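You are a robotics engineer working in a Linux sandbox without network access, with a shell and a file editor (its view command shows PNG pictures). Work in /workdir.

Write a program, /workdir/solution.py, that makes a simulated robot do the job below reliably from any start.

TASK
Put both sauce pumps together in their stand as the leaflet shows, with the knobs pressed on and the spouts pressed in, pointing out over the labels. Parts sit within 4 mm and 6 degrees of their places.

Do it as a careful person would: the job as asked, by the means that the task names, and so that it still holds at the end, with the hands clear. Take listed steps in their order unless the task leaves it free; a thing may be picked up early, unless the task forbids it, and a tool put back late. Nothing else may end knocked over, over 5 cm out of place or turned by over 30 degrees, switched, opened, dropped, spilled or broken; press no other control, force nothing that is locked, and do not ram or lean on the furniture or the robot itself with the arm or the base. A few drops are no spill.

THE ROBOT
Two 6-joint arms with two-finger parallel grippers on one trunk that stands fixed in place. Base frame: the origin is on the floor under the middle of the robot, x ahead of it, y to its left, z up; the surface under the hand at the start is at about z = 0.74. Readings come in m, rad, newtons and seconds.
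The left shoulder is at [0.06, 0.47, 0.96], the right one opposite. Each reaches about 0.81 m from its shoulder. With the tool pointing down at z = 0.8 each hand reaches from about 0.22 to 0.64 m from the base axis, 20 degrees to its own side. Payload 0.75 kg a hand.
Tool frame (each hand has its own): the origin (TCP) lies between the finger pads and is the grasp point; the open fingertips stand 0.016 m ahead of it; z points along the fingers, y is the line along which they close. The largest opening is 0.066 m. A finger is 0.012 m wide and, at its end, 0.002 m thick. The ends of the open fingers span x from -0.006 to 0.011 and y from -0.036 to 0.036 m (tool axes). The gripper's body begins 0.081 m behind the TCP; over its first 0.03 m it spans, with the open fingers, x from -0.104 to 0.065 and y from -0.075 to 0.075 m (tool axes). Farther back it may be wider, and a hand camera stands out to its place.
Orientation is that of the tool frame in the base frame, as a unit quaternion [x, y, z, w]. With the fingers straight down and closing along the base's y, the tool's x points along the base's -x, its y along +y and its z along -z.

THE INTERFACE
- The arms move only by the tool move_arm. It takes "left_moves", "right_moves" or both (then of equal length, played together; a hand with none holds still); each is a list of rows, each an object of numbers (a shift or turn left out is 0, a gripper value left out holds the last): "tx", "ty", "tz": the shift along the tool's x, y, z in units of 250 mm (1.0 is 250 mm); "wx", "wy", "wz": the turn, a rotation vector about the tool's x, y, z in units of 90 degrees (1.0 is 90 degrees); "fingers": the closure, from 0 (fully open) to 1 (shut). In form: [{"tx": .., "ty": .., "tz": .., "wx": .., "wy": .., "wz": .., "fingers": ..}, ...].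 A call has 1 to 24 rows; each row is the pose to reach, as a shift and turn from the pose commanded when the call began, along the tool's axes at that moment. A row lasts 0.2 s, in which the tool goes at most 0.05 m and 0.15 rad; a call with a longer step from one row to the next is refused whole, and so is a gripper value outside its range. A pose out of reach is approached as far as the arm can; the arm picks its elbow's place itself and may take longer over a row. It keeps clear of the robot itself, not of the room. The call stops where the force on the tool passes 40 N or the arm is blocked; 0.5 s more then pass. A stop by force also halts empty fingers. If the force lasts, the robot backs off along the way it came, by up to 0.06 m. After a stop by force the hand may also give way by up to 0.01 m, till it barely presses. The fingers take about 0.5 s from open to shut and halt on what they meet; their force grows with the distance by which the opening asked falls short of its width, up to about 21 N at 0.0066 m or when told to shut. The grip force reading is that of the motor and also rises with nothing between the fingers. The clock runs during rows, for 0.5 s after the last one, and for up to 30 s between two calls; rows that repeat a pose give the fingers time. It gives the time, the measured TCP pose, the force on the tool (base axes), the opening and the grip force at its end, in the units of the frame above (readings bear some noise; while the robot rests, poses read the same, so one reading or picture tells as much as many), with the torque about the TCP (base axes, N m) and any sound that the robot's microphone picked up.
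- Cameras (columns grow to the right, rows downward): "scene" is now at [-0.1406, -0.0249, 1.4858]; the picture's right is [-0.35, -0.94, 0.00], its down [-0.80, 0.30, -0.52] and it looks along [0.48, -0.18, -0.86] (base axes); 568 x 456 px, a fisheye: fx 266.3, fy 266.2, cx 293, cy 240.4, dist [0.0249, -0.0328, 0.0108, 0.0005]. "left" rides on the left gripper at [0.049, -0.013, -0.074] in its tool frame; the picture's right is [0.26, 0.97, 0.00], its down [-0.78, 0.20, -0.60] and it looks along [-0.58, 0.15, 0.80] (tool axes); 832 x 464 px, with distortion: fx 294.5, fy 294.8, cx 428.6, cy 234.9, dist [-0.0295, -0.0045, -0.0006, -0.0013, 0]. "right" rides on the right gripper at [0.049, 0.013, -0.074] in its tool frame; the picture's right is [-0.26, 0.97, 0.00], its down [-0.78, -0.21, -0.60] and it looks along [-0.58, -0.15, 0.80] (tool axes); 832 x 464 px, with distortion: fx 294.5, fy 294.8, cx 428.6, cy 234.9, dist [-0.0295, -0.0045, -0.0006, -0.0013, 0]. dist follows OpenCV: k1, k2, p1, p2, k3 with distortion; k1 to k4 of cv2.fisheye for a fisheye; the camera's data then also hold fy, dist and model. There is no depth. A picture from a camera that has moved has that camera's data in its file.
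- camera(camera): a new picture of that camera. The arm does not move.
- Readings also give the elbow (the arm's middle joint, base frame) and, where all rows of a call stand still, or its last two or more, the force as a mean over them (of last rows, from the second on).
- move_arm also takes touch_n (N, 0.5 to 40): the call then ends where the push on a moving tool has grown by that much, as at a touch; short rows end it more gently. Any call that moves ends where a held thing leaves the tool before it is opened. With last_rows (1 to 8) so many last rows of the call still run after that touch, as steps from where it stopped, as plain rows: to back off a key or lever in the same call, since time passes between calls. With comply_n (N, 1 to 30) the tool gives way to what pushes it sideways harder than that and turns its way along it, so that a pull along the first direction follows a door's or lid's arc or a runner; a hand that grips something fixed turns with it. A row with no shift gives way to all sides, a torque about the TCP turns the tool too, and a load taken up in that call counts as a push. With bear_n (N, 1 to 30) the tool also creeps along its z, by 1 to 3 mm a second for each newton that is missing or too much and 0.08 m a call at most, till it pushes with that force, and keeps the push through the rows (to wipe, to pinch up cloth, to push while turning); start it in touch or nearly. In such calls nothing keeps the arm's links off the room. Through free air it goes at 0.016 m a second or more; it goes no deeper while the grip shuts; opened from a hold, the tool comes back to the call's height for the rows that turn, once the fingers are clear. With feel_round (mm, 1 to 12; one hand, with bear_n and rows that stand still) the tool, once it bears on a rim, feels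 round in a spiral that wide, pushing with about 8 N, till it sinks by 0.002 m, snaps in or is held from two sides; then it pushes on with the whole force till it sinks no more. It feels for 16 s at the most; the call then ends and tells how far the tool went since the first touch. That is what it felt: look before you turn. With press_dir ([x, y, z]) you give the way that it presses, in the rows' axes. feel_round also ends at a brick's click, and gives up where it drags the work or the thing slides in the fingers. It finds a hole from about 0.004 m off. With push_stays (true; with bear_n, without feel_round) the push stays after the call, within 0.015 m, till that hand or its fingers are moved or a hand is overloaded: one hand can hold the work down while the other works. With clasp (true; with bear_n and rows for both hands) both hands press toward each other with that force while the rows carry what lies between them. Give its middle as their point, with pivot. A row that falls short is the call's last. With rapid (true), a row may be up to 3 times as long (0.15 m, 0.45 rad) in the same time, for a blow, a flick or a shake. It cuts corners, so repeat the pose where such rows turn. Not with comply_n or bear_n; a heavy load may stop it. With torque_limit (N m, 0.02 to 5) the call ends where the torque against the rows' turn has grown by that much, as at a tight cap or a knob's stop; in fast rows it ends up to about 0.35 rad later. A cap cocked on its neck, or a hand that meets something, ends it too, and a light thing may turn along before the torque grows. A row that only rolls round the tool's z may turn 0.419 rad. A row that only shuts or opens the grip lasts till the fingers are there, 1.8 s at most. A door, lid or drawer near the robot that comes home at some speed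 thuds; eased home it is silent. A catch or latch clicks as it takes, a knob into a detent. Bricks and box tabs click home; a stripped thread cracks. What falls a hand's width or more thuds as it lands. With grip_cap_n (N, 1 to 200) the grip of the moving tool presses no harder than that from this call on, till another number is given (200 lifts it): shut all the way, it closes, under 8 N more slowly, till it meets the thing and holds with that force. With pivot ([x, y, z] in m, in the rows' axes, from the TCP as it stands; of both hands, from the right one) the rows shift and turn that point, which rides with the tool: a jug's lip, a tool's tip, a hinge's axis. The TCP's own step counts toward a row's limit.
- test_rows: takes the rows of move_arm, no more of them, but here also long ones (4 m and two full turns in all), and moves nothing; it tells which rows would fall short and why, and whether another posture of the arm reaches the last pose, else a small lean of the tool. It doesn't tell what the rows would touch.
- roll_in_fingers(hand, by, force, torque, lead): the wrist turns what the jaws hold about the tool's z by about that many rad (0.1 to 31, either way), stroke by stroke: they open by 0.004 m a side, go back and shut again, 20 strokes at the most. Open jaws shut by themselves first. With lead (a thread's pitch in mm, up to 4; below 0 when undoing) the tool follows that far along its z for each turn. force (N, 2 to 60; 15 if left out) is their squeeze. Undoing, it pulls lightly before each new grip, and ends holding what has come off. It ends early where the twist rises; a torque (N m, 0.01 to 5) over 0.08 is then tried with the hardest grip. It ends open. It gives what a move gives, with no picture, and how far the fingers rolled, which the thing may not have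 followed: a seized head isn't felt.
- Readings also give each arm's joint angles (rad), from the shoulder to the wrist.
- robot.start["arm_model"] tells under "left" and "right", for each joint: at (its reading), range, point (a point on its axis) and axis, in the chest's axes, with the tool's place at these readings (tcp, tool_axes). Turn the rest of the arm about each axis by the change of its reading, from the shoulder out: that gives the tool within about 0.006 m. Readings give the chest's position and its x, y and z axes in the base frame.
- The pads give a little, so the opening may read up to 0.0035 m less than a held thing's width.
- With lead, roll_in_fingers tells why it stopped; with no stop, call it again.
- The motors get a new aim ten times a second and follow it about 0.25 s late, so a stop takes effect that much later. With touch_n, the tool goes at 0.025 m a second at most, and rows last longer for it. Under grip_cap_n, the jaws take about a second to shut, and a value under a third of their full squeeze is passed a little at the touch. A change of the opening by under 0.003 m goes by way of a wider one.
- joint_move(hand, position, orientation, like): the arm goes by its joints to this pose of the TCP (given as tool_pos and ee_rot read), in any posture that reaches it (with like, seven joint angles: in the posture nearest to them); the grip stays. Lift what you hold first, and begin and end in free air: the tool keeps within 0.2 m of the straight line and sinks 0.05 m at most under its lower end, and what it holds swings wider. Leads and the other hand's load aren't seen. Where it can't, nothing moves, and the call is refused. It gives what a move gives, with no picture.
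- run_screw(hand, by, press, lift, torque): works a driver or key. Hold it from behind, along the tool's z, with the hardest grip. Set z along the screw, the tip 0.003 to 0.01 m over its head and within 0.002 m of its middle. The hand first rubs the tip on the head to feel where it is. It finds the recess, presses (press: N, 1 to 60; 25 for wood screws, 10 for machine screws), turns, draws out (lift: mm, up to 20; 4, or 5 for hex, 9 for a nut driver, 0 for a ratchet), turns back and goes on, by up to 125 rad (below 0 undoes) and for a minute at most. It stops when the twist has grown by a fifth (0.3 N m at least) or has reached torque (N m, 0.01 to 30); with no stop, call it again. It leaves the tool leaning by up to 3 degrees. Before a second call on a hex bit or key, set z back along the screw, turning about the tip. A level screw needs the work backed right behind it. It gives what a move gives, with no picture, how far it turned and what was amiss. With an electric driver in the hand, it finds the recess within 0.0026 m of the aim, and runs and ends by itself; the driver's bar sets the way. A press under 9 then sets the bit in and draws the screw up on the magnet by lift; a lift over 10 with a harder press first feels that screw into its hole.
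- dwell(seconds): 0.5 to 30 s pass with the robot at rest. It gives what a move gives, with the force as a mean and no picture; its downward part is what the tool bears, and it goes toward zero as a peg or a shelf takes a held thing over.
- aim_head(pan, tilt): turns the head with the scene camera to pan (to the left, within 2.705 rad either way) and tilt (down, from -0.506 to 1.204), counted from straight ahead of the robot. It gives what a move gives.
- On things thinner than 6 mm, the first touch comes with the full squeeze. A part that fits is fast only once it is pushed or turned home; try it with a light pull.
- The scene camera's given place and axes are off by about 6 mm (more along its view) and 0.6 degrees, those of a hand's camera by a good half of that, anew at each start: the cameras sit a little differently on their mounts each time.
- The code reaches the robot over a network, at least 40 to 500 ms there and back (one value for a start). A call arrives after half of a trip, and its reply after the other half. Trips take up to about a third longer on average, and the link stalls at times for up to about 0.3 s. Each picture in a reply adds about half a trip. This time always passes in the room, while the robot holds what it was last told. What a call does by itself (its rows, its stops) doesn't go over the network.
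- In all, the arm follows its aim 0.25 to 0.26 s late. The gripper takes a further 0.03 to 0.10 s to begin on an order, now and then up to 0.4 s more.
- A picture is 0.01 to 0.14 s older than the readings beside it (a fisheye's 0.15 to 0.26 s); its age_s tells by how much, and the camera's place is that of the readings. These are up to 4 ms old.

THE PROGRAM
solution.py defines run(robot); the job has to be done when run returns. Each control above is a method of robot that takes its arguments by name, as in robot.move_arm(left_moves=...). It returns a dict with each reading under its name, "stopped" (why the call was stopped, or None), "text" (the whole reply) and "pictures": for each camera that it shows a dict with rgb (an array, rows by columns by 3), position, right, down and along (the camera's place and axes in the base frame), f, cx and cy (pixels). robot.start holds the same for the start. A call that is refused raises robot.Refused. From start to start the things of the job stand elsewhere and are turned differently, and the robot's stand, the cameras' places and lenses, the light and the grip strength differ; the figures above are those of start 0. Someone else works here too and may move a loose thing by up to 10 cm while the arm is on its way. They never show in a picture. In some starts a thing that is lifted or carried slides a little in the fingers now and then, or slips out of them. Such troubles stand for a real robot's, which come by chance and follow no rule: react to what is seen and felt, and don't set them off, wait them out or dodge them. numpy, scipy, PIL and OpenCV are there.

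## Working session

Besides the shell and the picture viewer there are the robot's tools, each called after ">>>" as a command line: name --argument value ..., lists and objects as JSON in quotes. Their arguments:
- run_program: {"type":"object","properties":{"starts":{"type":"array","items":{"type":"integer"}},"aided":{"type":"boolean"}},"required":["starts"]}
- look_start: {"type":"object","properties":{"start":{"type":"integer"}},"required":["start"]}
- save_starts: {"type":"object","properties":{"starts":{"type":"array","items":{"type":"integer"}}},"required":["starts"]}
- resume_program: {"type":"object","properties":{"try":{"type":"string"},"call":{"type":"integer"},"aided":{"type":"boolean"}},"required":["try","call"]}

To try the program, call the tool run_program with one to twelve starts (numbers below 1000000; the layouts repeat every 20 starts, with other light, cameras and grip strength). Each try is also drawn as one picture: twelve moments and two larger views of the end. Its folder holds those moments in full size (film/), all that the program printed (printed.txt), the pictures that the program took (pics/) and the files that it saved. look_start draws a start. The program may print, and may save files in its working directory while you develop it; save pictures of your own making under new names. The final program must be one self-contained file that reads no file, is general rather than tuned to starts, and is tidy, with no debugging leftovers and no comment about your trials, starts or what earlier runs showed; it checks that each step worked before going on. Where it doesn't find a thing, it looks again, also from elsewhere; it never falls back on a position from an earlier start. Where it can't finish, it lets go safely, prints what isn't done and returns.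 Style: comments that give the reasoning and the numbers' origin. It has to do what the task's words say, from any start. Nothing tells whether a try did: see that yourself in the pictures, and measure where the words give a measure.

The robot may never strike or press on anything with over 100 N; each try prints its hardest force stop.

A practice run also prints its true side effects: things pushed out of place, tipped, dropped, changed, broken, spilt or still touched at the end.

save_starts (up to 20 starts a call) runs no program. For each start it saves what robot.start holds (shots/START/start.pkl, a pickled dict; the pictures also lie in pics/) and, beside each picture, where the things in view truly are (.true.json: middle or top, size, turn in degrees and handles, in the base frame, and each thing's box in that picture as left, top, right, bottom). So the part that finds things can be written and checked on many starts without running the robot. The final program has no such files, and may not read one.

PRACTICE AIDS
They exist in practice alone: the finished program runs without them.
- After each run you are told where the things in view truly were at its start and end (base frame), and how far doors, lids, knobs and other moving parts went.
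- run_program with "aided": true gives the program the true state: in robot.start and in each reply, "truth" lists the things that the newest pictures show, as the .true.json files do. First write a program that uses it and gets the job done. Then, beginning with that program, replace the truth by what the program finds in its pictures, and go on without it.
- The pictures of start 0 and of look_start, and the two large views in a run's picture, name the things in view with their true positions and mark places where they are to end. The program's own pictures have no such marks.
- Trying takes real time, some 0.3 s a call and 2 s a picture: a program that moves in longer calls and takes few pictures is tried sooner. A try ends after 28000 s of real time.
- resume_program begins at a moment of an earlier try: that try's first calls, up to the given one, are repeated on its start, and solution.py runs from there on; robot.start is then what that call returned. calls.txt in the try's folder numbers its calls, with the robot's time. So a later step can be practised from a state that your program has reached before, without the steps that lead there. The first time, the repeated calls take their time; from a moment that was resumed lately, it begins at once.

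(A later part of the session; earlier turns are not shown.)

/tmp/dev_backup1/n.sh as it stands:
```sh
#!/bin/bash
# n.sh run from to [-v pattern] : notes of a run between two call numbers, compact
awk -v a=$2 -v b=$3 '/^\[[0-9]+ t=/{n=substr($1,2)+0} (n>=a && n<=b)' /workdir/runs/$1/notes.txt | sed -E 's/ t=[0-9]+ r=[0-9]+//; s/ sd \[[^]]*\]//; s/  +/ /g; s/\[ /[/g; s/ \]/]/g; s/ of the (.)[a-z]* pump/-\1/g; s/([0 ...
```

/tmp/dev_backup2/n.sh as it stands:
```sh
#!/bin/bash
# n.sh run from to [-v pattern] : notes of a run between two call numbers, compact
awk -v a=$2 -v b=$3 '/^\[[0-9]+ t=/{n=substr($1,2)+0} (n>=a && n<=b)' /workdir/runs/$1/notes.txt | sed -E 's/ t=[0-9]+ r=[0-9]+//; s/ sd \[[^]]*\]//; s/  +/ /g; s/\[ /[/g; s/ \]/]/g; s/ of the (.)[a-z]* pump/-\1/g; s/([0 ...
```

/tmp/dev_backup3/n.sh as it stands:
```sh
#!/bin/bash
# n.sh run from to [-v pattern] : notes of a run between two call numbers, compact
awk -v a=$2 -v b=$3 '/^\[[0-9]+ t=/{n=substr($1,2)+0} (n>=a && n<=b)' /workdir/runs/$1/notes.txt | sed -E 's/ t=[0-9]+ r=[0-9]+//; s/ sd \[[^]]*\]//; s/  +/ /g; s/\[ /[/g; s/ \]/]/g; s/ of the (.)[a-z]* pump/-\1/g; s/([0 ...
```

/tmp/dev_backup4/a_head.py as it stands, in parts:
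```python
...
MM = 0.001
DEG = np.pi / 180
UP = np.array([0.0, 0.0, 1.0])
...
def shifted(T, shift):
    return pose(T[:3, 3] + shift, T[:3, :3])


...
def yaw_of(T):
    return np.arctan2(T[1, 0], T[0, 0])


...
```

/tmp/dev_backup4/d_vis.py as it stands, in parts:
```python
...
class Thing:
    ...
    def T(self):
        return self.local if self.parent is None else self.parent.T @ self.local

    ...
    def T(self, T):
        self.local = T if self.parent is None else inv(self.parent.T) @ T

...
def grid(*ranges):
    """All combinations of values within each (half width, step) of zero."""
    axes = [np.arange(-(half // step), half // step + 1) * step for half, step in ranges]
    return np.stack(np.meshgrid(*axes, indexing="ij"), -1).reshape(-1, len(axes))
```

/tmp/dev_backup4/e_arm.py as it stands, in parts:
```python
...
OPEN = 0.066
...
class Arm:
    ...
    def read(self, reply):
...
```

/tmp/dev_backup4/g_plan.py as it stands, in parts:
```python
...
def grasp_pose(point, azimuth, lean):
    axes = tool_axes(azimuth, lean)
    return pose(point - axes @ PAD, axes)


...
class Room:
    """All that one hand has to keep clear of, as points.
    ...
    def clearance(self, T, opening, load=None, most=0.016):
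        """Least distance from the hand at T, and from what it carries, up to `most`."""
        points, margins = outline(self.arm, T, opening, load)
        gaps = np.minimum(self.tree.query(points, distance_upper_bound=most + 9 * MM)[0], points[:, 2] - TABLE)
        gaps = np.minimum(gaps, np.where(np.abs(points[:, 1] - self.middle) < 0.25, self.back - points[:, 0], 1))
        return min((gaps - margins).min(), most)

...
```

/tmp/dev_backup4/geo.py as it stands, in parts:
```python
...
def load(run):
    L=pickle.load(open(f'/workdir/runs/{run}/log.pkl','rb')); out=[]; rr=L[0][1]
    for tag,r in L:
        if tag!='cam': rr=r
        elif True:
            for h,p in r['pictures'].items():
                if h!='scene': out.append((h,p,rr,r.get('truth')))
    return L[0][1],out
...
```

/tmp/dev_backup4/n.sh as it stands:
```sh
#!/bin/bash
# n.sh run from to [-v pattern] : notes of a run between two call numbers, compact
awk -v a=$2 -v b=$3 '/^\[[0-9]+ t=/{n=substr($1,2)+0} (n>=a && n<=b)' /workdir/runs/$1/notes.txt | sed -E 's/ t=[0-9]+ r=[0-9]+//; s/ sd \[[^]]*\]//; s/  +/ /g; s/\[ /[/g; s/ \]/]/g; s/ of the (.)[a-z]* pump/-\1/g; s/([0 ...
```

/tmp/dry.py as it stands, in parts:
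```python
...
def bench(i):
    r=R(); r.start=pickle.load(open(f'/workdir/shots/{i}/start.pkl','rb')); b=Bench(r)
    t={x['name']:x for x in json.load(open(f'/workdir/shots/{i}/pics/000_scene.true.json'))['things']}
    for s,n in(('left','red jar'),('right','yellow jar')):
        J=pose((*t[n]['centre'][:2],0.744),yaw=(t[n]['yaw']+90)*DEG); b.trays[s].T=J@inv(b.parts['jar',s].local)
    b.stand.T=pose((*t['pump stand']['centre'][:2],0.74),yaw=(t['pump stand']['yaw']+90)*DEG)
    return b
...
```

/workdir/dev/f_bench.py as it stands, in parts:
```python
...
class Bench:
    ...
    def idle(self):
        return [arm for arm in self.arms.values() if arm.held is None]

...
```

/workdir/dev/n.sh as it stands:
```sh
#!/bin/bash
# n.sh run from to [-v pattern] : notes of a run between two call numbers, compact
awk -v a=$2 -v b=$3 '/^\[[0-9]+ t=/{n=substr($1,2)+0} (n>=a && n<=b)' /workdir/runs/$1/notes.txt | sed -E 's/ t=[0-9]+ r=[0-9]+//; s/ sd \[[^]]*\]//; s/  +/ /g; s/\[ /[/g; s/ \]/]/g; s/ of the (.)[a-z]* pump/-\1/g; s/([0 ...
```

>>> run_program --starts '[35,36,37,38,39,40,41,42]' --aided true

```text
start 35: the program ran to its end; ended at 252 s after 143 calls; force stops 0; side effects: none; picture: runs/022_start35/film.png
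truly, at the start (base frame, m): pump stand middle [0.583, -0.064, 0.765], turned -104.0 degrees; red jar middle [0.66, 0.3, 0.791], turned -90.0 degrees; pump barrel middle [0.685, 0.225, 0.788], turned -90.0 degrees; valve ball middle [0.465, 0.15, 0.762], turned -90.0 degrees; pump spring middle [0.54, 0.15, 0.762], turned -90.0 degrees; red piston middle [0.667, -0.249, 0.784], turned -88.0 degrees; pump lid middle [0.515, 0.3, 0.756], turned -90.0 degrees; yellow jar middle [0.657, -0.4, 0.791], turned -88.0 degrees; pump barrel middle [0.679, -0.324, 0.788], turned -88.0 degrees; valve ball middle [0.457, -0.256, 0.762], turned -88.0 degrees; pump spring middle [0.532, -0.254, 0.762], turned -88.0 degrees; yellow piston middle [0.675, 0.15, 0.784], turned -90.0 degrees; pump lid middle [0.512, -0.405, 0.756], turned -88.0 degrees; pump spout middle [0.579, 0.218, 0.77], turned -90.0 degrees; red knob middle [0.469, -0.324, 0.756], turned -88.0 degrees; pump spout middle [0.573, -0.321, 0.77], turned -88.0 degrees
truly, at the end (base frame, m): pump stand middle [0.414, -0.055, 0.765], turned -89.0 degrees; red jar middle [0.415, -0.005, 0.795], turned -89.0 degrees; pump barrel middle [0.675, 0.226, 0.788], turned -89.0 degrees; valve ball middle [0.465, 0.15, 0.762], turned -90.0 degrees; pump spring middle [0.54, 0.15, 0.762], turned -90.0 degrees; red piston middle [0.667, -0.249, 0.784], turned -88.0 degrees; pump lid middle [0.515, 0.3, 0.756], turned -90.0 degrees; yellow jar middle [0.415, -0.105, 0.795], turned -89.0 degrees; pump barrel middle [0.679, -0.324, 0.788], turned -88.0 degrees; valve ball middle [0.457, -0.256, 0.762], turned -88.0 degrees; pump spring middle [0.532, -0.254, 0.762], turned -88.0 degrees; yellow piston middle [0.675, 0.15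, 0.784], turned -90.0 degrees; pump lid middle [0.512, -0.405, 0.756], turned -88.0 degrees; red knob middle [0.469, -0.324, 0.756], turned -88.0 degrees; pump spout middle [0.573, -0.321, 0.77], turned -88.0 degrees; yellow knob middle [0.475, 0.218, 0.756], turned -90.0 degrees
Stopped: no hand finds a place to watch from.
Not in place: barrel of the red pump, barrel of the yellow pump, ball of the red pump, ball of the yellow pump, spring of the red pump, spring of the yellow pump, piston of the red pump, piston of the yellow pump, lid of the red pump, lid of the yellow pump, spout of the red pump, spout of the yellow pump, knob of the red pump, knob of the yellow pump.

start 36: the program ran to its end; ended at 1428 s after 602 calls; force stops 0; side effects: none; picture: runs/022_start36/film.png
truly, at the start (base frame, m): pump stand middle [0.538, -0.062, 0.765], turned -77.0 degrees; red jar middle [0.657, 0.302, 0.791], turned -91.0 degrees; pump barrel middle [0.68, 0.227, 0.788], turned -91.0 degrees; valve ball middle [0.459, 0.157, 0.762], turned -91.0 degrees; pump spring middle [0.534, 0.155, 0.762], turned -91.0 degrees; red piston middle [0.655, -0.255, 0.784], turned -92.0 degrees; pump lid middle [0.512, 0.306, 0.756], turned -91.0 degrees; yellow jar middle [0.634, -0.404, 0.791], turned -92.0 degrees; pump barrel middle [0.662, -0.33, 0.788], turned -92.0 degrees; valve ball middle [0.445, -0.247, 0.762], turned -92.0 degrees; pump spring middle [0.52, -0.249, 0.762], turned -92.0 degrees; yellow piston middle [0.669, 0.152, 0.784], turned -91.0 degrees; pump lid middle [0.49, -0.398, 0.756], turned -92.0 degrees; pump spout middle [0.574, 0.222, 0.77], turned -91.0 degrees; red knob middle [0.453, -0.315, 0.756], turned -92.0 degrees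; pump spout middle [0.556, -0.319, 0.77], turned -92.0 degrees
truly, at the end (base frame, m): pump stand middle [0.403, -0.045, 0.765], turned -89.0 degrees; red jar middle [0.403, 0.005, 0.795], turned -89.0 degrees; red piston middle [0.404, 0.005, 0.85], turned -42.0 degrees; pump lid middle [0.404, 0.005, 0.848], turned -89.0 degrees; yellow jar middle [0.404, -0.095, 0.795], turned -89.0 degrees; yellow piston middle [0.404, -0.095, 0.851], turned -120.0 degrees; pump lid middle [0.404, -0.095, 0.848], turned -89.0 degrees; pump spout middle [0.352, 0.004, 0.873], turned -90.0 degrees; red knob middle [0.404, 0.005, 0.894], turned 41.0 degrees; pump spout middle [0.351, -0.096, 0.873], turned -90.0 degrees; yellow knob middle [0.463, -0.044, 0.802], turned 88.0 degrees; sauce pump set parts tray middle [0.552, -0.331, 0.762], turned -92.0 degrees; sauce pump set parts tray middle [0.57, 0.234, 0.762], turned -91.0 degrees
Stopped: no hand can take the knob of the yellow pump.
Not in place: knob of the yellow pump.

start 37: the program ran to its end; ended at 521 s after 290 calls; force stops 0; side effects: pumps ball1 on the floor; picture: runs/022_start37/film.png
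truly, at the start (base frame, m): pump stand middle [0.519, -0.05, 0.765], turned -69.0 degrees; red jar middle [0.66, 0.3, 0.791], turned -90.0 degrees; pump barrel middle [0.685, 0.225, 0.788], turned -90.0 degrees; valve ball middle [0.465, 0.15, 0.762], turned -90.0 degrees; pump spring middle [0.54, 0.15, 0.762], turned -90.0 degrees; red piston middle [0.675, -0.25, 0.784], turned -90.0 degrees; pump lid middle [0.515, 0.3, 0.756], turned -90.0 degrees; yellow jar middle [0.66, -0.4, 0.791], turned -90.0 degrees; pump barrel middle [0.685, -0.325, 0.788], turned -90.0 degrees; valve ball middle [0.465, -0.25, 0.762], turned -90.0 degrees; pump spring middle [0.54, -0.25, 0.762], turned -90.0 degrees; yellow piston middle [0.675, 0.15, 0.784], turned -90.0 degrees; pump lid middle [0.515, -0.4, 0.756], turned -90.0 degrees; pump spout middle [0.579, 0.218, 0.77], turned -90.0 degrees; red knob middle [0.475, -0.318, 0.756], turned -90.0 degrees; pump spout middle [0.579, -0.318, 0.77], turned -90.0 degrees
truly, at the end (base frame, m): pump stand middle [0.401, -0.049, 0.765], turned -90.0 degrees; red jar middle [0.402, 0.0, 0.795], turned -90.0 degrees; pump barrel middle [0.402, -0.001, 0.796], turned -164.0 degrees; valve ball middle [0.402, -0.001, 0.764], turned -88.0 degrees; pump spring middle [0.54, 0.15, 0.762], turned -90.0 degrees; red piston middle [0.675, -0.25, 0.784], turned -90.0 degrees; pump lid middle [0.515, 0.3, 0.756], turned -90.0 degrees; yellow jar middle [0.401, -0.099, 0.795], turned -90.0 degrees; pump barrel middle [0.401, -0.099, 0.796], turned -15.0 degrees; pump spring middle [0.54, -0.25, 0.762], turned -90.0 degrees; yellow piston middle [0.675, 0.15, 0.784], turned -90.0 degrees; pump lid middle [0.515, -0.4, 0.756], turned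 -90.0 degrees; pump spout middle [0.579, 0.218, 0.77], turned -90.0 degrees; red knob middle [0.475, -0.318, 0.756], turned -90.0 degrees; pump spout middle [0.579, -0.318, 0.77], turned -90.0 degrees; yellow knob middle [0.475, 0.218, 0.756], turned -90.0 degrees
Stopped: no hand finds a place to watch from.
Not in place: ball of the yellow pump, spring of the red pump, spring of the yellow pump, piston of the red pump, piston of the yellow pump, lid of the red pump, lid of the yellow pump, spout of the red pump, spout of the yellow pump, knob of the red pump, knob of the yellow pump.

start 38: the program ran to its end; ended at 325 s after 192 calls; force stops 0; side effects: none; picture: runs/022_start38/film.png
truly, at the start (base frame, m): pump stand middle [0.597, -0.047, 0.765], turned -112.0 degrees; red jar middle [0.66, 0.3, 0.791], turned -90.0 degrees; pump barrel middle [0.685, 0.225, 0.788], turned -90.0 degrees; valve ball middle [0.465, 0.15, 0.762], turned -90.0 degrees; pump spring middle [0.54, 0.15, 0.762], turned -90.0 degrees; red piston middle [0.647, -0.241, 0.784], turned -90.0 degrees; pump lid middle [0.515, 0.3, 0.756], turned -90.0 degrees; yellow jar middle [0.633, -0.391, 0.791], turned -90.0 degrees; pump barrel middle [0.658, -0.316, 0.788], turned -90.0 degrees; valve ball middle [0.437, -0.242, 0.762], turned -90.0 degrees; pump spring middle [0.512, -0.242, 0.762], turned -90.0 degrees; yellow piston middle [0.675, 0.15, 0.784], turned -90.0 degrees; pump lid middle [0.488, -0.392, 0.756], turned -90.0 degrees; pump spout middle [0.579, 0.218, 0.77], turned -90.0 degrees; red knob middle [0.448, -0.31, 0.756], turned -90.0 degrees; pump spout middle [0.552, -0.31, 0.77], turned -90.0 degrees
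truly, at the end (base frame, m): pump stand middle [0.597, -0.047, 0.765], turned -112.0 degrees; red jar middle [0.296, 0.226, 0.787], turned -135.0 degrees; pump barrel middle [0.685, 0.225, 0.788], turned -90.0 degrees; valve ball middle [0.465, 0.15, 0.762], turned -90.0 degrees; pump spring middle [0.54, 0.15, 0.762], turned -90.0 degrees; red piston middle [0.647, -0.241, 0.784], turned -90.0 degrees; pump lid middle [0.515, 0.3, 0.756], turned -90.0 degrees; yellow jar middle [0.633, -0.391, 0.791], turned -90.0 degrees; pump barrel middle [0.658, -0.316, 0.788], turned -90.0 degrees; valve ball middle [0.437, -0.242, 0.762], turned -90.0 degrees; pump spring middle [0.512, -0.242, 0.762], turned -90.0 degrees; yellow piston middle [0.675, 0.15, 0.784], turned -90.0 degrees; pump lid middle [0.488, -0.392, 0.756], turned -90.0 degrees; red knob middle [0.448, -0.31, 0.756], turned -90.0 degrees; pump spout middle [0.552, -0.31, 0.77], turned -90.0 degrees; yellow knob middle [0.475, 0.218, 0.756], turned -90.0 degrees
Going on, though no hand can take hold of the stand.
Stopped: things keep going missing.
Not in place: jar of the red pump, jar of the yellow pump, barrel of the red pump, barrel of the yellow pump, ball of the red pump, ball of the yellow pump, spring of the red pump, spring of the yellow pump, piston of the red pump, piston of the yellow pump, lid of the red pump, lid of the yellow pump, spout of the red pump, spout of the yellow pump, knob of the red pump, knob of the yellow pump.

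start 39: the program ran to its end; ended at 244 s after 128 calls; force stops 0; side effects: none; picture: runs/022_start39/film.png
truly, at the start (base frame, m): pump stand middle [0.607, -0.045, 0.765], turned -74.0 degrees; red jar middle [0.66, 0.3, 0.791], turned -90.0 degrees; pump barrel middle [0.685, 0.225, 0.788], turned -90.0 degrees; valve ball middle [0.465, 0.15, 0.762], turned -90.0 degrees; pump spring middle [0.54, 0.15, 0.762], turned -90.0 degrees; red piston middle [0.66, -0.25, 0.784], turned -92.0 degrees; pump lid middle [0.515, 0.3, 0.756], turned -90.0 degrees; yellow jar middle [0.64, -0.399, 0.791], turned -92.0 degrees; pump barrel middle [0.668, -0.325, 0.788], turned -92.0 degrees; valve ball middle [0.451, -0.242, 0.762], turned -92.0 degrees; pump spring middle [0.525, -0.245, 0.762], turned -92.0 degrees; yellow piston middle [0.675, 0.15, 0.784], turned -90.0 degrees; pump lid middle [0.495, -0.394, 0.756], turned -92.0 degrees; pump spout middle [0.579, 0.218, 0.77], turned -90.0 degrees; red knob middle [0.458, -0.311, 0.756], turned -92.0 degrees; pump spout middle [0.562, -0.314, 0.77], turned -92.0 degrees
truly, at the end (base frame, m): pump stand middle [0.398, -0.046, 0.765], turned -90.0 degrees; red jar middle [0.398, 0.003, 0.795], turned -90.0 degrees; pump barrel middle [0.678, 0.227, 0.788], turned -90.0 degrees; valve ball middle [0.465, 0.15, 0.762], turned -90.0 degrees; pump spring middle [0.54, 0.15, 0.762], turned -90.0 degrees; red piston middle [0.66, -0.25, 0.784], turned -92.0 degrees; pump lid middle [0.515, 0.3, 0.756], turned -90.0 degrees; yellow jar middle [0.398, -0.096, 0.795], turned -90.0 degrees; pump barrel middle [0.668, -0.325, 0.788], turned -92.0 degrees; pump spring middle [0.525,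 -0.245, 0.762], turned -92.0 degrees; yellow piston middle [0.675, 0.15, 0.784], turned -90.0 degrees; pump lid middle [0.495, -0.394, 0.756], turned -92.0 degrees; red knob middle [0.458, -0.311, 0.756], turned -92.0 degrees; pump spout middle [0.562, -0.314, 0.77], turned -92.0 degrees; yellow knob middle [0.475, 0.218, 0.756], turned -90.0 degrees; sauce pump set parts tray middle [0.557, -0.326, 0.762], turned -92.0 degrees
Stopped: no hand finds a place to watch from.
Not in place: barrel of the red pump, barrel of the yellow pump, ball of the red pump, ball of the yellow pump, spring of the red pump, spring of the yellow pump, piston of the red pump, piston of the yellow pump, lid of the red pump, lid of the yellow pump, spout of the red pump, spout of the yellow pump, knob of the red pump, knob of the yellow pump.

start 40: the program ran to its end; ended at 564 s after 288 calls; force stops 0; side effects: none; picture: runs/022_start40/film.png
truly, at the start (base frame, m): pump stand middle [0.525, -0.061, 0.765], turned -106.0 degrees; red jar middle [0.66, 0.3, 0.791], turned -90.0 degrees; pump barrel middle [0.685, 0.225, 0.788], turned -90.0 degrees; valve ball middle [0.465, 0.15, 0.762], turned -90.0 degrees; pump spring middle [0.54, 0.15, 0.762], turned -90.0 degrees; red piston middle [0.675, -0.25, 0.784], turned -90.0 degrees; pump lid middle [0.515, 0.3, 0.756], turned -90.0 degrees; yellow jar middle [0.66, -0.4, 0.791], turned -90.0 degrees; pump barrel middle [0.685, -0.325, 0.788], turned -90.0 degrees; valve ball middle [0.465, -0.25, 0.762], turned -90.0 degrees; pump spring middle [0.54, -0.25, 0.762], turned -90.0 degrees; yellow piston middle [0.675, 0.15, 0.784], turned -90.0 degrees; pump lid middle [0.515, -0.4, 0.756], turned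 -90.0 degrees; pump spout middle [0.579, 0.218, 0.77], turned -90.0 degrees; red knob middle [0.475, -0.318, 0.756], turned -90.0 degrees; pump spout middle [0.579, -0.318, 0.77], turned -90.0 degrees
truly, at the end (base frame, m): pump stand middle [0.395, -0.048, 0.765], turned -89.0 degrees; red jar middle [0.394, 0.001, 0.795], turned -89.0 degrees; pump barrel middle [0.394, 0.0, 0.796], turned -163.0 degrees; valve ball middle [0.394, 0.0, 0.764], turned 21.0 degrees; pump spring middle [0.54, 0.15, 0.762], turned -90.0 degrees; red piston middle [0.675, -0.25, 0.784], turned -90.0 degrees; pump lid middle [0.515, 0.3, 0.756], turned -90.0 degrees; yellow jar middle [0.395, -0.098, 0.795], turned -89.0 degrees; pump barrel middle [0.395, -0.098, 0.796], turned -15.0 degrees; pump spring middle [0.541, -0.25, 0.762], turned -90.0 degrees; yellow piston middle [0.675, 0.15, 0.784], turned -90.0 degrees; pump lid middle [0.515, -0.4, 0.756], turned -90.0 degrees; pump spout middle [0.579, 0.218, 0.77], turned -90.0 degrees; red knob middle [0.475, -0.318, 0.756], turned -90.0 degrees; pump spout middle [0.579, -0.318, 0.77], turned -90.0 degrees; yellow knob middle [0.475, 0.218, 0.756], turned -90.0 degrees
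Stopped: no hand finds a place to watch from.
Not in place: ball of the yellow pump, spring of the red pump, spring of the yellow pump, piston of the red pump, piston of the yellow pump, lid of the red pump, lid of the yellow pump, spout of the red pump, spout of the yellow pump, knob of the red pump, knob of the yellow pump.

start 41: the program ran to its end; ended at 347 s after 131 calls; force stops 0; side effects: none; picture: runs/022_start41/film.png
truly, at the start (base frame, m): pump stand middle [0.546, -0.052, 0.765], turned -85.0 degrees; red jar middle [0.645, 0.307, 0.791], turned -87.0 degrees; pump barrel middle [0.674, 0.234, 0.788], turned -87.0 degrees; valve ball middle [0.459, 0.146, 0.762], turned -87.0 degrees; pump spring middle [0.534, 0.151, 0.762], turned -87.0 degrees; red piston middle [0.661, -0.256, 0.784], turned -89.0 degrees; pump lid middle [0.5, 0.299, 0.756], turned -87.0 degrees; yellow jar middle [0.65, -0.407, 0.791], turned -89.0 degrees; pump barrel middle [0.673, -0.331, 0.788], turned -89.0 degrees; valve ball middle [0.451, -0.261, 0.762], turned -89.0 degrees; pump spring middle [0.526, -0.259, 0.762], turned -89.0 degrees; yellow piston middle [0.669, 0.159, 0.784], turned -87.0 degrees; pump lid middle [0.505, -0.41, 0.756], turned -89.0 degrees; pump spout middle [0.569, 0.221, 0.77], turned -87.0 degrees; red knob middle [0.463, -0.329, 0.756], turned -89.0 degrees; pump spout middle [0.567, -0.326, 0.77], turned -89.0 degrees
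truly, at the end (base frame, m): pump stand middle [0.401, -0.057, 0.765], turned -89.0 degrees; red jar middle [0.4, -0.007, 0.795], turned -89.0 degrees; pump barrel middle [0.68, 0.292, 0.759], turned 174.0 degrees; valve ball middle [0.459, 0.146, 0.762], turned -87.0 degrees; pump spring middle [0.534, 0.151, 0.762], turned -87.0 degrees; red piston middle [0.661, -0.256, 0.784], turned -89.0 degrees; pump lid middle [0.5, 0.299, 0.756], turned -87.0 degrees; yellow jar middle [0.401, -0.107, 0.795], turned -89.0 degrees; pump barrel middle [0.673, -0.331, 0.788], turned -89.0 degrees; valve ball middle [0.451, -0.261, 0.762], turned -89.0 degrees; pump spring middle [0.526, -0.259, 0.762], turned -89.0 degrees; yellow piston middle [0.669, 0.159, 0.784], turned -87.0 degrees; pump lid middle [0.505, -0.41, 0.756], turned -89.0 degrees; pump spout middle [0.569, 0.221, 0.77], turned -87.0 degrees; red knob middle [0.463, -0.329, 0.756], turned -89.0 degrees; pump spout middle [0.567, -0.326, 0.77], turned -89.0 degrees
Stopped: no hand can take the barrel of the red pump.
Not in place: barrel of the red pump, barrel of the yellow pump, ball of the red pump, ball of the yellow pump, spring of the red pump, spring of the yellow pump, piston of the red pump, piston of the yellow pump, lid of the red pump, lid of the yellow pump, spout of the red pump, spout of the yellow pump, knob of the red pump, knob of the yellow pump.

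start 42: the program ran to its end; ended at 733 s after 411 calls; force stops 0; side effects: none; picture: runs/022_start42/film.png
truly, at the start (base frame, m): pump stand middle [0.557, -0.048, 0.765], turned -79.0 degrees; red jar middle [0.66, 0.3, 0.791], turned -90.0 degrees; pump barrel middle [0.685, 0.225, 0.788], turned -90.0 degrees; valve ball middle [0.465, 0.15, 0.762], turned -90.0 degrees; pump spring middle [0.54, 0.15, 0.762], turned -90.0 degrees; red piston middle [0.618, -0.238, 0.784], turned -84.0 degrees; pump lid middle [0.515, 0.3, 0.756], turned -90.0 degrees; yellow jar middle [0.618, -0.389, 0.791], turned -84.0 degrees; pump barrel middle [0.635, -0.311, 0.788], turned -84.0 degrees; valve ball middle [0.409, -0.26, 0.762], turned -84.0 degrees; pump spring middle [0.483, -0.252, 0.762], turned -84.0 degrees; yellow piston middle [0.675, 0.15, 0.784], turned -90.0 degrees; pump lid middle [0.474, -0.404, 0.756], turned -84.0 degrees; pump spout middle [0.579, 0.218, 0.77], turned -90.0 degrees; red knob middle [0.426, -0.326, 0.756], turned -84.0 degrees; pump spout middle [0.529, -0.316, 0.77], turned -84.0 degrees
truly, at the end (base frame, m): pump stand middle [0.399, -0.054, 0.765], turned -90.0 degrees; red jar middle [0.398, -0.004, 0.795], turned -89.0 degrees; pump barrel middle [0.398, -0.005, 0.796], turned -163.0 degrees; red piston middle [0.398, -0.005, 0.85], turned -44.0 degrees; pump lid middle [0.465, 0.102, 0.77], turned 83.0 degrees; yellow jar middle [0.399, -0.105, 0.795], turned -90.0 degrees; pump barrel middle [0.399, -0.104, 0.796], turned -22.0 degrees; yellow piston middle [0.4, -0.104, 0.85], turned -119.0 degrees; pump lid middle [0.474, -0.404, 0.756], turned -84.0 degrees; pump spout middle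 [0.579, 0.218, 0.77], turned -90.0 degrees; red knob middle [0.426, -0.326, 0.756], turned -84.0 degrees; pump spout middle [0.529, -0.316, 0.77], turned -84.0 degrees; yellow knob middle [0.475, 0.218, 0.756], turned -90.0 degrees; sauce pump set parts tray middle [0.527, -0.328, 0.762], turned -84.0 degrees; sauce pump set parts tray middle [0.575, 0.23, 0.762], turned -90.0 degrees
Stopped: no hand can take the lid of the red pump.
Not in place: lid of the red pump, lid of the yellow pump, spout of the red pump, spout of the yellow pump, knob of the red pump, knob of the yellow pump.
```

```bash
cd /workdir; for s in 35 36 37 38 39 40 41 42; do echo "== $s"; dev/n.sh 022_start$s 0 9999 | grep -E "DROP|TROUBLE|turn over|\] hunt|  all |\] all " | grep -v "hunt stand" | awk '/DROP/{p=1} p' | grep -vE "\] all *$" | cut -c1-150 | awk 'NR<=12'; done
```

```text
== 35
[121] DROP barrel-r 0.1 [672.1 221.5 835.7]
[124] TROUBLE 0 the barrel-r is not where it was
[127] TROUBLE 1 no hand finds a place to watch from
[130] TROUBLE 2 no hand finds a place to watch from
[133] TROUBLE 3 no hand finds a place to watch from
[136] TROUBLE 4 no hand finds a place to watch from
[139] TROUBLE 5 no hand finds a place to watch from
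== 36
[353] DROP lid-r 0.5 [471.1 181.2 916.6]
[356] TROUBLE 0 the lid-r is not where it was
[356] all lid [473 168 760] t7
[361] hunt lid-r 24 trials [0.8 0.7 0.2 0.2 0.2 0.3 0.1 0.1] [474.7 166.7 745.7] [6.3 2.3]
[408] TROUBLE 0 the lid-y is not where it was
[415] hunt lid-y 24 trials [0.8 0.7 0.7 0.7 0.3 0.3 0.1 0.1] [488.0 -397.4 744.1] [0.1 -8.3]
[517] DROP knob-r 0.7 [417.2 -95.9 914.8]
[520] TROUBLE 0 the knob-r is not where it was
[520] all red knob [525 -221 758] t59
[525] hunt knob-r 1 trials [0.] [436.9 -68.0 740.] [0. 0.]
[525] hunt knob-r 72 trials [0. 0. 0. 0. 0. 0. 0. 0.] [418.9 -97.5 756.] [90. -90.]
[527] hunt knob-r 1 trials [0.] [388.9 -78.0 740.] [0. 0.]
== 37
[204] DROP ball-y 0.2 [466.4 -258.7 862.0]
[207] TROUBLE 0 the ball-y is not where it was
[207] all valve ball [402 -1 764] t110; valve ball [-558 -307 8] t157
[212] hunt ball-y 1 trials [0.] [424.2 -300.3 744.] [0. 0.]
[214] hunt ball-y 1 trials [0.] [424.2 -300.3 744.] [0. 0.]
[216] hunt ball-y 9 trials [0.4 0. 0. 0. 0.0 0.1 0.0 0.0] [534.7 -257.7 744.0] [0.2 -0.0]
[218] TROUBLE 1 the ball-y is not where it was
[218] all valve ball [402 -1 764] t110
[222] hunt ball-y 1 trials [0.0] [534.9 -261.4 744.0] [0.0 -0.0]
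[224] hunt ball-y 1 trials [0.3] [533.6 -259.6 744.0] [0.1 0.4]
[226] hunt ball-y 9 trials [0. 0. 0. 0. 0. 0. 0.3 0.] [457.5 -154.1 739.9] [0.2 0.1]
[228] hunt ball-y 9 trials [0.3 0.0 0. 0. 0. 0. 0. 0.] [533.3 -259.4 744.0] [0.0 0.0]
== 38
== 39
[106] DROP barrel-r 0.0 [678.7 231.0 817.8]
[109] TROUBLE 0 the barrel-r is not where it was
[112] TROUBLE 1 no hand finds a place to watch from
[115] TROUBLE 2 no hand finds a place to watch from
[118] TROUBLE 3 no hand finds a place to watch from
[121] TROUBLE 4 no hand finds a place to watch from
[124] TROUBLE 5 no hand finds a place to watch from
== 40
[202] DROP ball-y 0.2 [473.0 -240.2 844.1]
[205] TROUBLE 0 the ball-y is not where it was
[205] all valve ball [394 0 764] t131; valve ball [465 -250 762] t52
[210] hunt ball-y 1 trials [0.] [477.6 -238.2 744.] [0. 0.]
[212] hunt ball-y 1 trials [0.] [483.6 -234.2 744.] [0. 0.]
[214] hunt ball-y 9 trials [0.4 0. 0. 0. 0. 0.0 0. 0.0] [542.5 -240.2 744.0] [0.1 0.0]
[221] TROUBLE 1 the ball-y is not where it was
[221] all valve ball [394 0 764] t131; valve ball [465 -250 762] t52
[228] hunt ball-y 1 trials [0.] [567.4 -238.3 744.] [0. 0.]
[230] hunt ball-y 1 trials [0.2] [544.0 -240.0 744.0] [0.1 -0.1]
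[232] hunt ball-y 9 trials [0. 0. 0. 0. 0.0 0. 0. 0.2] [464.1 -133.6 740.0] [0.1 -0.2]
[234] hunt ball-y 9 trials [0. 0.0 0.3 0. 0. 0. 0. 0.] [541.8 -240.7 744.0] [0.0 -0.0]
== 41
== 42
[77] DROP jar-y 0.0 [621.8 -400.8 785.2]
[80] TROUBLE 0 the jar-y is not where it was
[85] hunt jar-y 24 trials [0.7 0.7 0.5 0.5 0.1 0.1 0.1 0.1] [622.4 -400.6 743.6] [0.0 6.2]
[164] DROP barrel-y 0.5 [550.5 -238.9 866.5]
[167] TROUBLE 0 the barrel-y is not where it was
[172] hunt barrel-y 1 trials [0.6] [551.2 -239.1 743.8] [0.1 0.3]
[237] all valve ball [398 -5 764] t127
[260] all valve ball [400 -104 764] t9
[289] all valve ball [398 -5 764] t127
[314] all valve ball [399 -104 764] t9
[385] DROP lid-r 0.9 [409.7 10.3 914.5]
[388] TROUBLE 0 the lid-r is not where it was
```

```bash
cd /workdir; dev/n.sh 022_start41 96 112 "truth|hand \[|needed|File|~~|\^\^|raise|return|^$" | cut -c1-170 | head -40; ls runs/022_start41/o01[01]*;  dev/n.sh 022_start38 0 30 "truth|hand \[|needed|File|~~|\^\^|raise|return|^$" | cut -c1-150 | head -12
```

```text
[98] barrel-r [-0.2 -0.1 -0. 0. -0. -0.0] [0.4 130.1]
[100] barrel-r [0.3 -0.2 -0. 0. 0. 0.0] [0.5 179.4]
[101] reach [-0.2 0.2 -1.1]
[101] at grasp [-0.2 0.2 -1.1 -0.2 -0.1 0.1]
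[102] gap 0.031 moved [0.2 -0.7 -0.2 -0.3 -0.1 0.0]
[103] lifted, gap 0.031
[104] !!! stopped in row 10 (left hand): the held thing left the tool; the commanded pose is now the measured one
[104] TROUBLE 0 the barrel-r is not where it was
[104] Traceback (most recent call last):
 self.aim(aims + aims[-1:])
 self.check_load()
<run_path>.Missing: the barrel-r is not where it was
[104] all barrel [680 292 759] t90
[105] anchored left True
[107] anchored right True
[111] hunt barrel-r 1 trials [0.0] [573.1 209.2 743.9] [0.4 -0.0]
[111] hunt barrel-r 24 trials [0.0 0.0 0.1 0.0 0.0 0.0 0.0 0.0] [637.3 85.9 760.] [90.0 -124.8]
runs/022_start41/o0100_look_0.jpg
runs/022_start41/o0111_hunt_0.jpg
runs/022_start41/o0111_look_0.jpg
runs/022_start41/o0113_hunt_0.jpg
runs/022_start41/o0113_look_0.jpg
runs/022_start41/o0115_hunt_0.jpg
runs/022_start41/o0115_look_0.jpg
runs/022_start41/o0117_hunt_0.jpg
runs/022_start41/o0117_look_0.jpg
runs/022_start41/o0119_hunt_0.jpg
runs/022_start41/o0119_look_0.jpg
[4] hunt stand 21 trials [0.5 0.5 0.5 0.5 0.5 0.2 0.4 0.2] [597.8 -43.4 740.] [0. -21.4]
[6] survey left [0.8 809.7] [0. 0.]
[8] survey left [0.5 863.0] [0.4 301.5]
[11] survey right [0.7 813.6] [0. 0.]
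[13] survey right [0.6 924.9] [0.5 316.3]
[14] stand off [-199.1 1.1 0. -0. 0. 22.1]
[14] TROUBLE 0 no hand can take hold of the stand
[14] Traceback (most recent call last):
 arm, hold = plan_pull(bench)
<run_path>.Trouble: no hand can take hold of the stand
[14] all 
[16] stand off [-199.1 1.1 0. -0. 0. 22.1]
```

```bash
cd /workdir; python - <<'EOF'
import pickle,numpy as np
np.set_printoptions(precision=3,suppress=True,linewidth=200)
for run,a,b in (('022_start41',101,104),('010_start1',132,134),('022_start36',406,408),('018_start10',45,47)):
    L=pickle.load(open(f'runs/{run}/log.pkl','rb'))
    for n,name,k,r in L:
        if a<=n<=b and name=='move_arm':
            side=[s for s in ('left','right') if s+'_moves' in k][0]; rows=k[side+'_moves']
            print(run,n,side,'t',r['t'],len(rows),'rows',np.array(r[side+'_tool_pos']),'gap',r[side+'_finger_gap'],'grip',r[side+'_grip_force'],r[side+'_ft_force'],r.get('heard'),(r['stopped'] or '')[:30])
EOF
```

```text
022_start41 101 left t 192.8 6 rows [0.672 0.233 0.83 ] gap 0.0453 grip 0.0 [-6.8, 2.4, 0.6] None 
022_start41 102 left t 193.9 2 rows [0.672 0.232 0.83 ] gap 0.031 grip 33.2 [1.9, -1.3, -0.2] None 
022_start41 103 left t 195.8 6 rows [0.673 0.232 0.863] gap 0.031 grip 33.3 [2.7, -0.7, -3.4] None 
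022_start41 104 left t 198.6 20 rows [0.618 0.173 0.957] gap 0.0001 grip 25.4 [-5.3, 4.0, -1.1] None stopped in row 10 (left hand):
010_start1 132 right t 210.7 2 rows [ 0.673 -0.328  0.835] gap 0.0301 grip 33.3 [-6.0, -0.5, 1.2] None 
010_start1 133 right t 212.4 6 rows [ 0.672 -0.328  0.865] gap 0.0301 grip 32.4 [0.6, -0.3, -4.0] None 
010_start1 134 right t 214.9 24 rows [ 0.646 -0.331  1.028] gap 0.0 grip 24.8 [-4.6, -2.0, -2.7] None stopped in row 8 (right hand):
022_start36 406 right t 735.0 6 rows [ 0.494 -0.397  0.777] gap 0.0376 grip 0.0 [0.6, -0.1, 2.4] None 
022_start36 407 right t 736.1 2 rows [ 0.494 -0.397  0.777] gap 0.0228 grip 22.9 [0.0, -0.3, 0.1] None 
022_start36 408 right t 738.7 6 rows [ 0.496 -0.396  0.814] gap 0.0003 grip 18.3 [-2.2, -0.3, -0.1] None stopped in row 6 (right hand):
018_start10 45 left t 103.6 6 rows [0.622 0.331 0.835] gap 0.0657 grip 0.1 [-2.2, 0.7, 1.7] None 
018_start10 46 left t 105.1 2 rows [0.622 0.331 0.835] gap 0.0553 grip 25.3 [1.3, -0.9, 0.8] None 
018_start10 47 left t 107.5 6 rows [0.622 0.33  0.871] gap 0.0 grip 19.7 [0.2, -0.1, 0.4] None stopped in row 6 (left hand): 
```

```bash
cd /workdir; python - <<'EOF'
import cv2,numpy as np,glob
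fs=['runs/022_start41/o0119_hunt_0.jpg',sorted(glob.glob('runs/022_start42/o*hunt_0.jpg'))[-1],sorted(glob.glob('runs/022_start36/o*hunt_0.jpg'))[-1],'runs/022_start40/o0214_hunt_0.jpg']
print(fs)
ims=[cv2.resize(cv2.imread(f)[60:640,200:1100],None,fx=.78,fy=.78) for f in fs]
cv2.imwrite('/workdir/m1.png',np.vstack([np.hstack(ims[:2]),np.hstack(ims[2:4])]))
EOF
```

```text
['runs/022_start41/o0119_hunt_0.jpg', 'runs/022_start42/o0399_hunt_0.jpg', 'runs/022_start36/o0590_hunt_0.jpg', 'runs/022_start40/o0214_hunt_0.jpg']
```

View /workdir/m1.png

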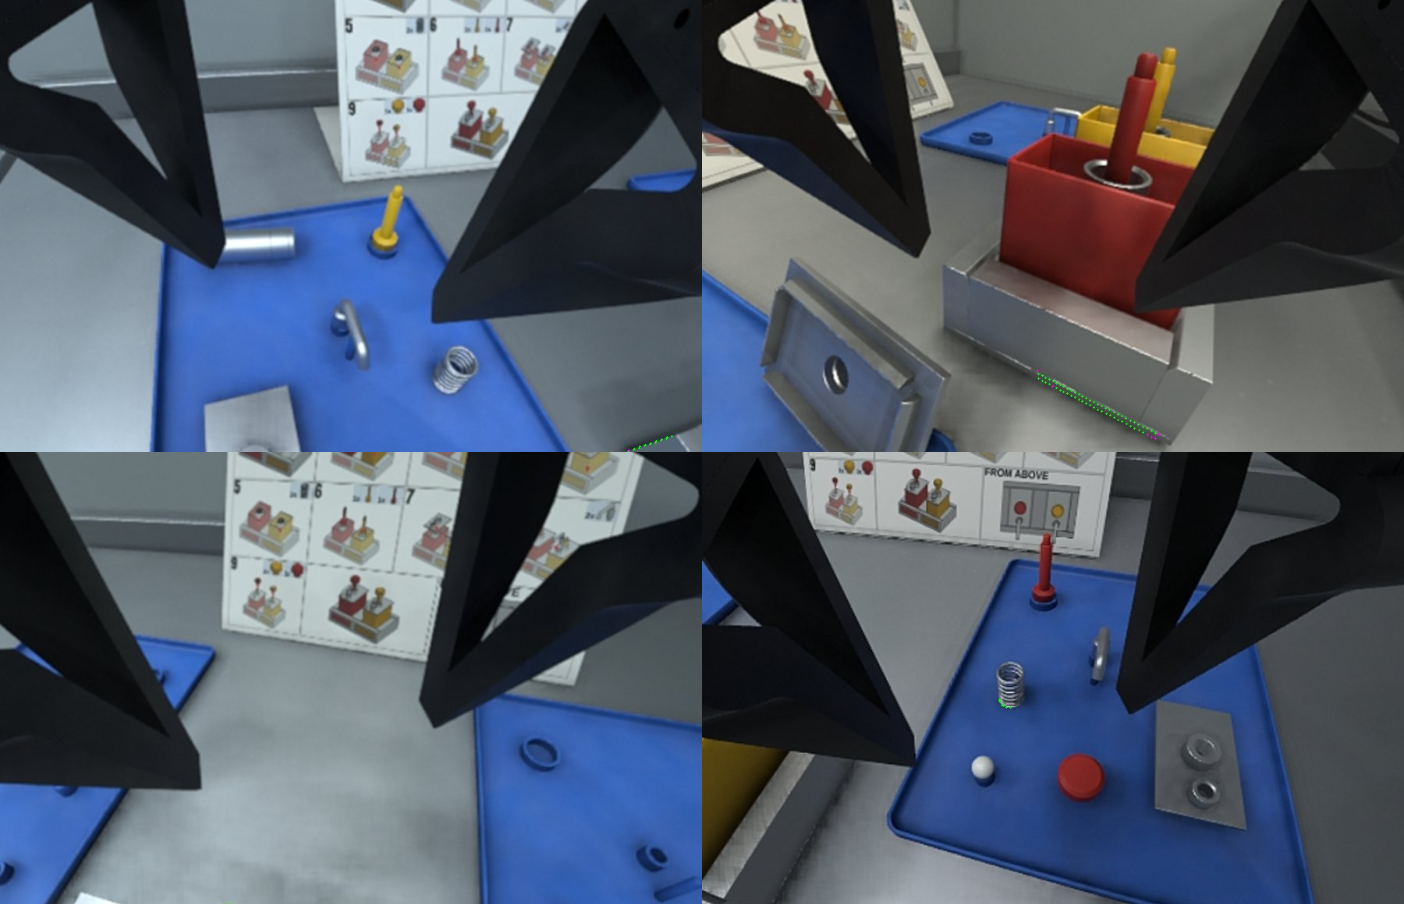

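```bash
cd /workdir; cp -r dev /tmp/dev_backup5; sed '/if __name__/,$d' /tmp/dry.py; sed -n 1,41p dev/b_mesh.py
```

```text
import pickle,time,json,glob,sys
for f in sorted(glob.glob('/workdir/dev/[a-g]_*.py')): exec(open(f).read())
np.set_printoptions(precision=2, suppress=True, linewidth=220)
class R: pass
def bench(i):
    r=R(); r.start=pickle.load(open(f'/workdir/shots/{i}/start.pkl','rb')); b=Bench(r)
    t={x['name']:x for x in json.load(open(f'/workdir/shots/{i}/pics/000_scene.true.json'))['things']}
    for s,n in(('left','red jar'),('right','yellow jar')):
        J=pose((*t[n]['centre'][:2],0.744),yaw=(t[n]['yaw']+90)*DEG); b.trays[s].T=J@inv(b.parts['jar',s].local)
    b.stand.T=pose((*t['pump stand']['centre'][:2],0.74),yaw=(t['pump stand']['yaw']+90)*DEG)
    return b
def al(T): return 'az %4.0f lean %2.0f'%(np.arctan2(-T[0,1],T[1,1])/DEG,np.arccos(-T[2,2])/DEG)
# ---------------------------------------------------------------------------
# Shapes. Every thing is a set of skins, each stretched over a stack of rings.
# ---------------------------------------------------------------------------

GREY, BLUE, RED, YELLOW, BLACK, STEEL, WHITE = range(7)


class Mesh:
    """Four-sided faces and the edges between them, from (colour, rings in mm) pairs.

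    Rings run anticlockwise and are stacked up the outside and down the inside."""

    def __init__(self, *skins, crease=32 * DEG, grain=2.5 * MM):
        quads, normals, colours, ends, sides = [], [], [], [], []
        for colour, rings in skins:
            a = np.asarray(rings, float) * MM
            b = np.roll(a, -1, axis=1)
            q = np.stack([a[:-1], b[:-1], b[1:], a[1:]], axis=2)
            n = unit(np.cross(q[:, :, 2] - q[:, :, 0], q[:, :, 3] - q[:, :, 1]))
            quads.append(q.reshape(-1, 4, 3))
            normals.append(n.reshape(-1, 3))
            colours.append(np.full(n.shape[0] * n.shape[1], colour))
            ends += [np.stack([a[:-1], a[1:]], 2), np.stack([a[1:-1], b[1:-1]], 2)]
            sides += [np.stack([n, np.roll(n, 1, axis=1)], 2), np.stack([n[:-1], n[1:]], 2)]
        self.quads, self.normals, self.colours = map(np.concatenate, (quads, normals, colours))
        self.ends = np.concatenate([e.reshape(-1, 2, 3) for e in ends])
        self.sides = np.concatenate([s.reshape(-1, 2, 3) for s in sides])
        self.crease = (self.sides[:, 0] * self.sides[:, 1]).sum(1) < np.cos(crease)
        self.corners = self.quads[:, 0]
        self.middle = (self.corners.min(0) + self.corners.max(0)) / 2
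        self.radius = np.linalg.norm(self.quads - self.middle, axis=2).max()
        # Points all over the skins, `grain` apart, for keeping clear of things.
        points = []
        for a, b, c, d in self.quads:
            u, v = (np.linspace(0, 1, int(max(norm(p - q), norm(r - s)) / grain) + 2)[:, None]
                    for p, q, r, s in ((a, b, c, d), (a, d, b, c)))
            points.append(((a + u * (b - a))[:, None] * (1 - v) + (d + u * (c - d))[:, None] * v).reshape(-1, 3))
        points = np.concatenate(points)
        self.cloud = points[np.unique(np.round(points / grain * 1.4), axis=0, return_index=True)[1]]
```

```bash
cd /workdir; export OMP_NUM_THREADS=1; cat > /tmp/pl.py <<'EOF'
exec(open('/tmp/dry.py').read().split("if __name__")[0])
for i in (18,19,13,4,7,5):
    b=bench(i); print(i,b.stand.at,yaw_of(b.stand.T)/DEG)
    for name,ys in (('mid',(0,)),('end',(89.5*MM,-89.5*MM))):
      res=[]
      for arm in b.idle():
        room=Room(b,arm,other_poses=[])
        for y in ys:
          for x,skew,lean in grid((0.04,0.02),(40*DEG,9.99*DEG),(35*DEG,4.99*DEG))+[0,0,35*DEG]:
            hold=grasp_pose(np.array([x,y,38*MM]),skew,lean); T=b.stand.T@hold
            e=min(map(arm.ease,[T,shifted(T,UP*.04)]))
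            if e<-0.15: continue
            c=room.clearance(T,OPEN)
            if c>0.002: res.append((round(lean+3*abs(skew)+5*abs(x)+2*max(0,.3-e)+10*(e<0),2),arm.side,round(float(y),2),round(float(x),2),round(skew/DEG),round(lean/DEG),round(float(e),2),round(c*1000,1)))
      res.sort(); print(' ',name,len(res),[tuple(float(v) if not isinstance(v,str) else v for v in r) for r in res[:3]])
EOF
python /tmp/pl.py
```

```text
18 [ 0.6  -0.05  0.74] -22.0
  mid 4 [(2.41, 'right', 0.0, 0.0, 20.0, 45.0, 0.01, 3.7), (12.39, 'right', 0.0, 0.0, 20.0, 40.0, -0.02, 5.2), (12.52, 'right', 0.0, 0.0, 20.0, 35.0, -0.13, 5.9)]
  end 217 [(0.65, 'right', -0.09, -0.02, 0.0, 10.0, 0.11, 14.5), (0.66, 'right', -0.09, -0.02, 0.0, 15.0, 0.15, 12.9), (0.66, 'right', -0.09, 0.0, 0.0, 15.0, 0.1, 16.0)]
19 [ 0.61 -0.04  0.74] 16.0
  mid 33 [(1.08, 'right', 0.0, -0.02, 0.0, 35.0, 0.11, 5.0), (1.1, 'right', 0.0, -0.02, 0.0, 40.0, 0.15, 2.8), (1.11, 'right', 0.0, -0.02, 0.0, 30.0, 0.06, 7.2)]
  end 172 [(0.79, 'right', -0.09, -0.02, 0.0, 30.0, 0.22, 7.2), (0.81, 'right', -0.09, -0.02, 0.0, 25.0, 0.17, 9.2), (0.85, 'right', -0.09, 0.0, 0.0, 30.0, 0.14, 16.0)]
13 [ 0.61 -0.06  0.74] -3.0
  mid 28 [(1.23, 'right', 0.0, -0.02, 0.0, 35.0, 0.04, 5.0), (1.26, 'right', 0.0, -0.02, 0.0, 40.0, 0.07, 2.8), (1.33, 'right', 0.0, 0.0, 0.0, 45.0, 0.03, 7.5)]
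  end 202 [(0.63, 'right', -0.09, -0.02, 0.0, 20.0, 0.21, 11.1), (0.64, 'right', -0.09, -0.02, 0.0, 25.0, 0.25, 9.2), (0.65, 'right', -0.09, -0.02, 0.0, 15.0, 0.15, 12.9)]
4 [ 0.57 -0.05  0.74] -29.000000000000004
  mid 16 [(2.25, 'right', 0.0, 0.0, 20.0, 35.0, 0.0, 5.9), (2.28, 'right', 0.0, 0.0, 20.0, 40.0, 0.03, 5.2), (2.34, 'right', 0.0, 0.0, 20.0, 45.0, 0.05, 3.7)]
  end 307 [(0.36, 'right', -0.09, 0.0, 0.0, 0.0, 0.12, 16.0), (0.37, 'right', -0.09, 0.0, 0.0, 5.0, 0.16, 16.0), (0.38, 'right', -0.09, -0.02, 0.0, 0.0, 0.16, 16.0)]
7 [ 0.6  -0.04  0.74] -1.0
  mid 19 [(1.37, 'right', 0.0, -0.02, 0.0, 40.0, 0.01, 2.8), (1.77, 'right', 0.0, 0.0, 10.0, 40.0, 0.03, 8.7), (1.79, 'right', 0.0, 0.0, 10.0, 45.0, 0.06, 5.2)]
  end 203 [(0.72, 'right', -0.09, -0.02, 0.0, 25.0, 0.21, 9.2), (0.73, 'right', -0.09, -0.02, 0.0, 20.0, 0.16, 11.1), (0.74, 'right', -0.09, -0.02, 0.0, 30.0, 0.24, 7.2)]
5 [ 0.59 -0.04  0.74] 12.0
  mid 35 [(1.06, 'right', 0.0, -0.02, 0.0, 30.0, 0.08, 7.2), (1.06, 'right', 0.0, -0.02, 0.0, 35.0, 0.13, 5.0), (1.08, 'right', 0.0, -0.02, 0.0, 40.0, 0.16, 2.8)]
  end 221 [(0.7, 'right', -0.09, -0.02, 0.0, 25.0, 0.22, 9.2), (0.7, 'right', -0.09, -0.02, 0.0, 30.0, 0.26, 7.2), (0.72, 'right', -0.09, -0.02, 0.0, 20.0, 0.17, 11.1)]
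```

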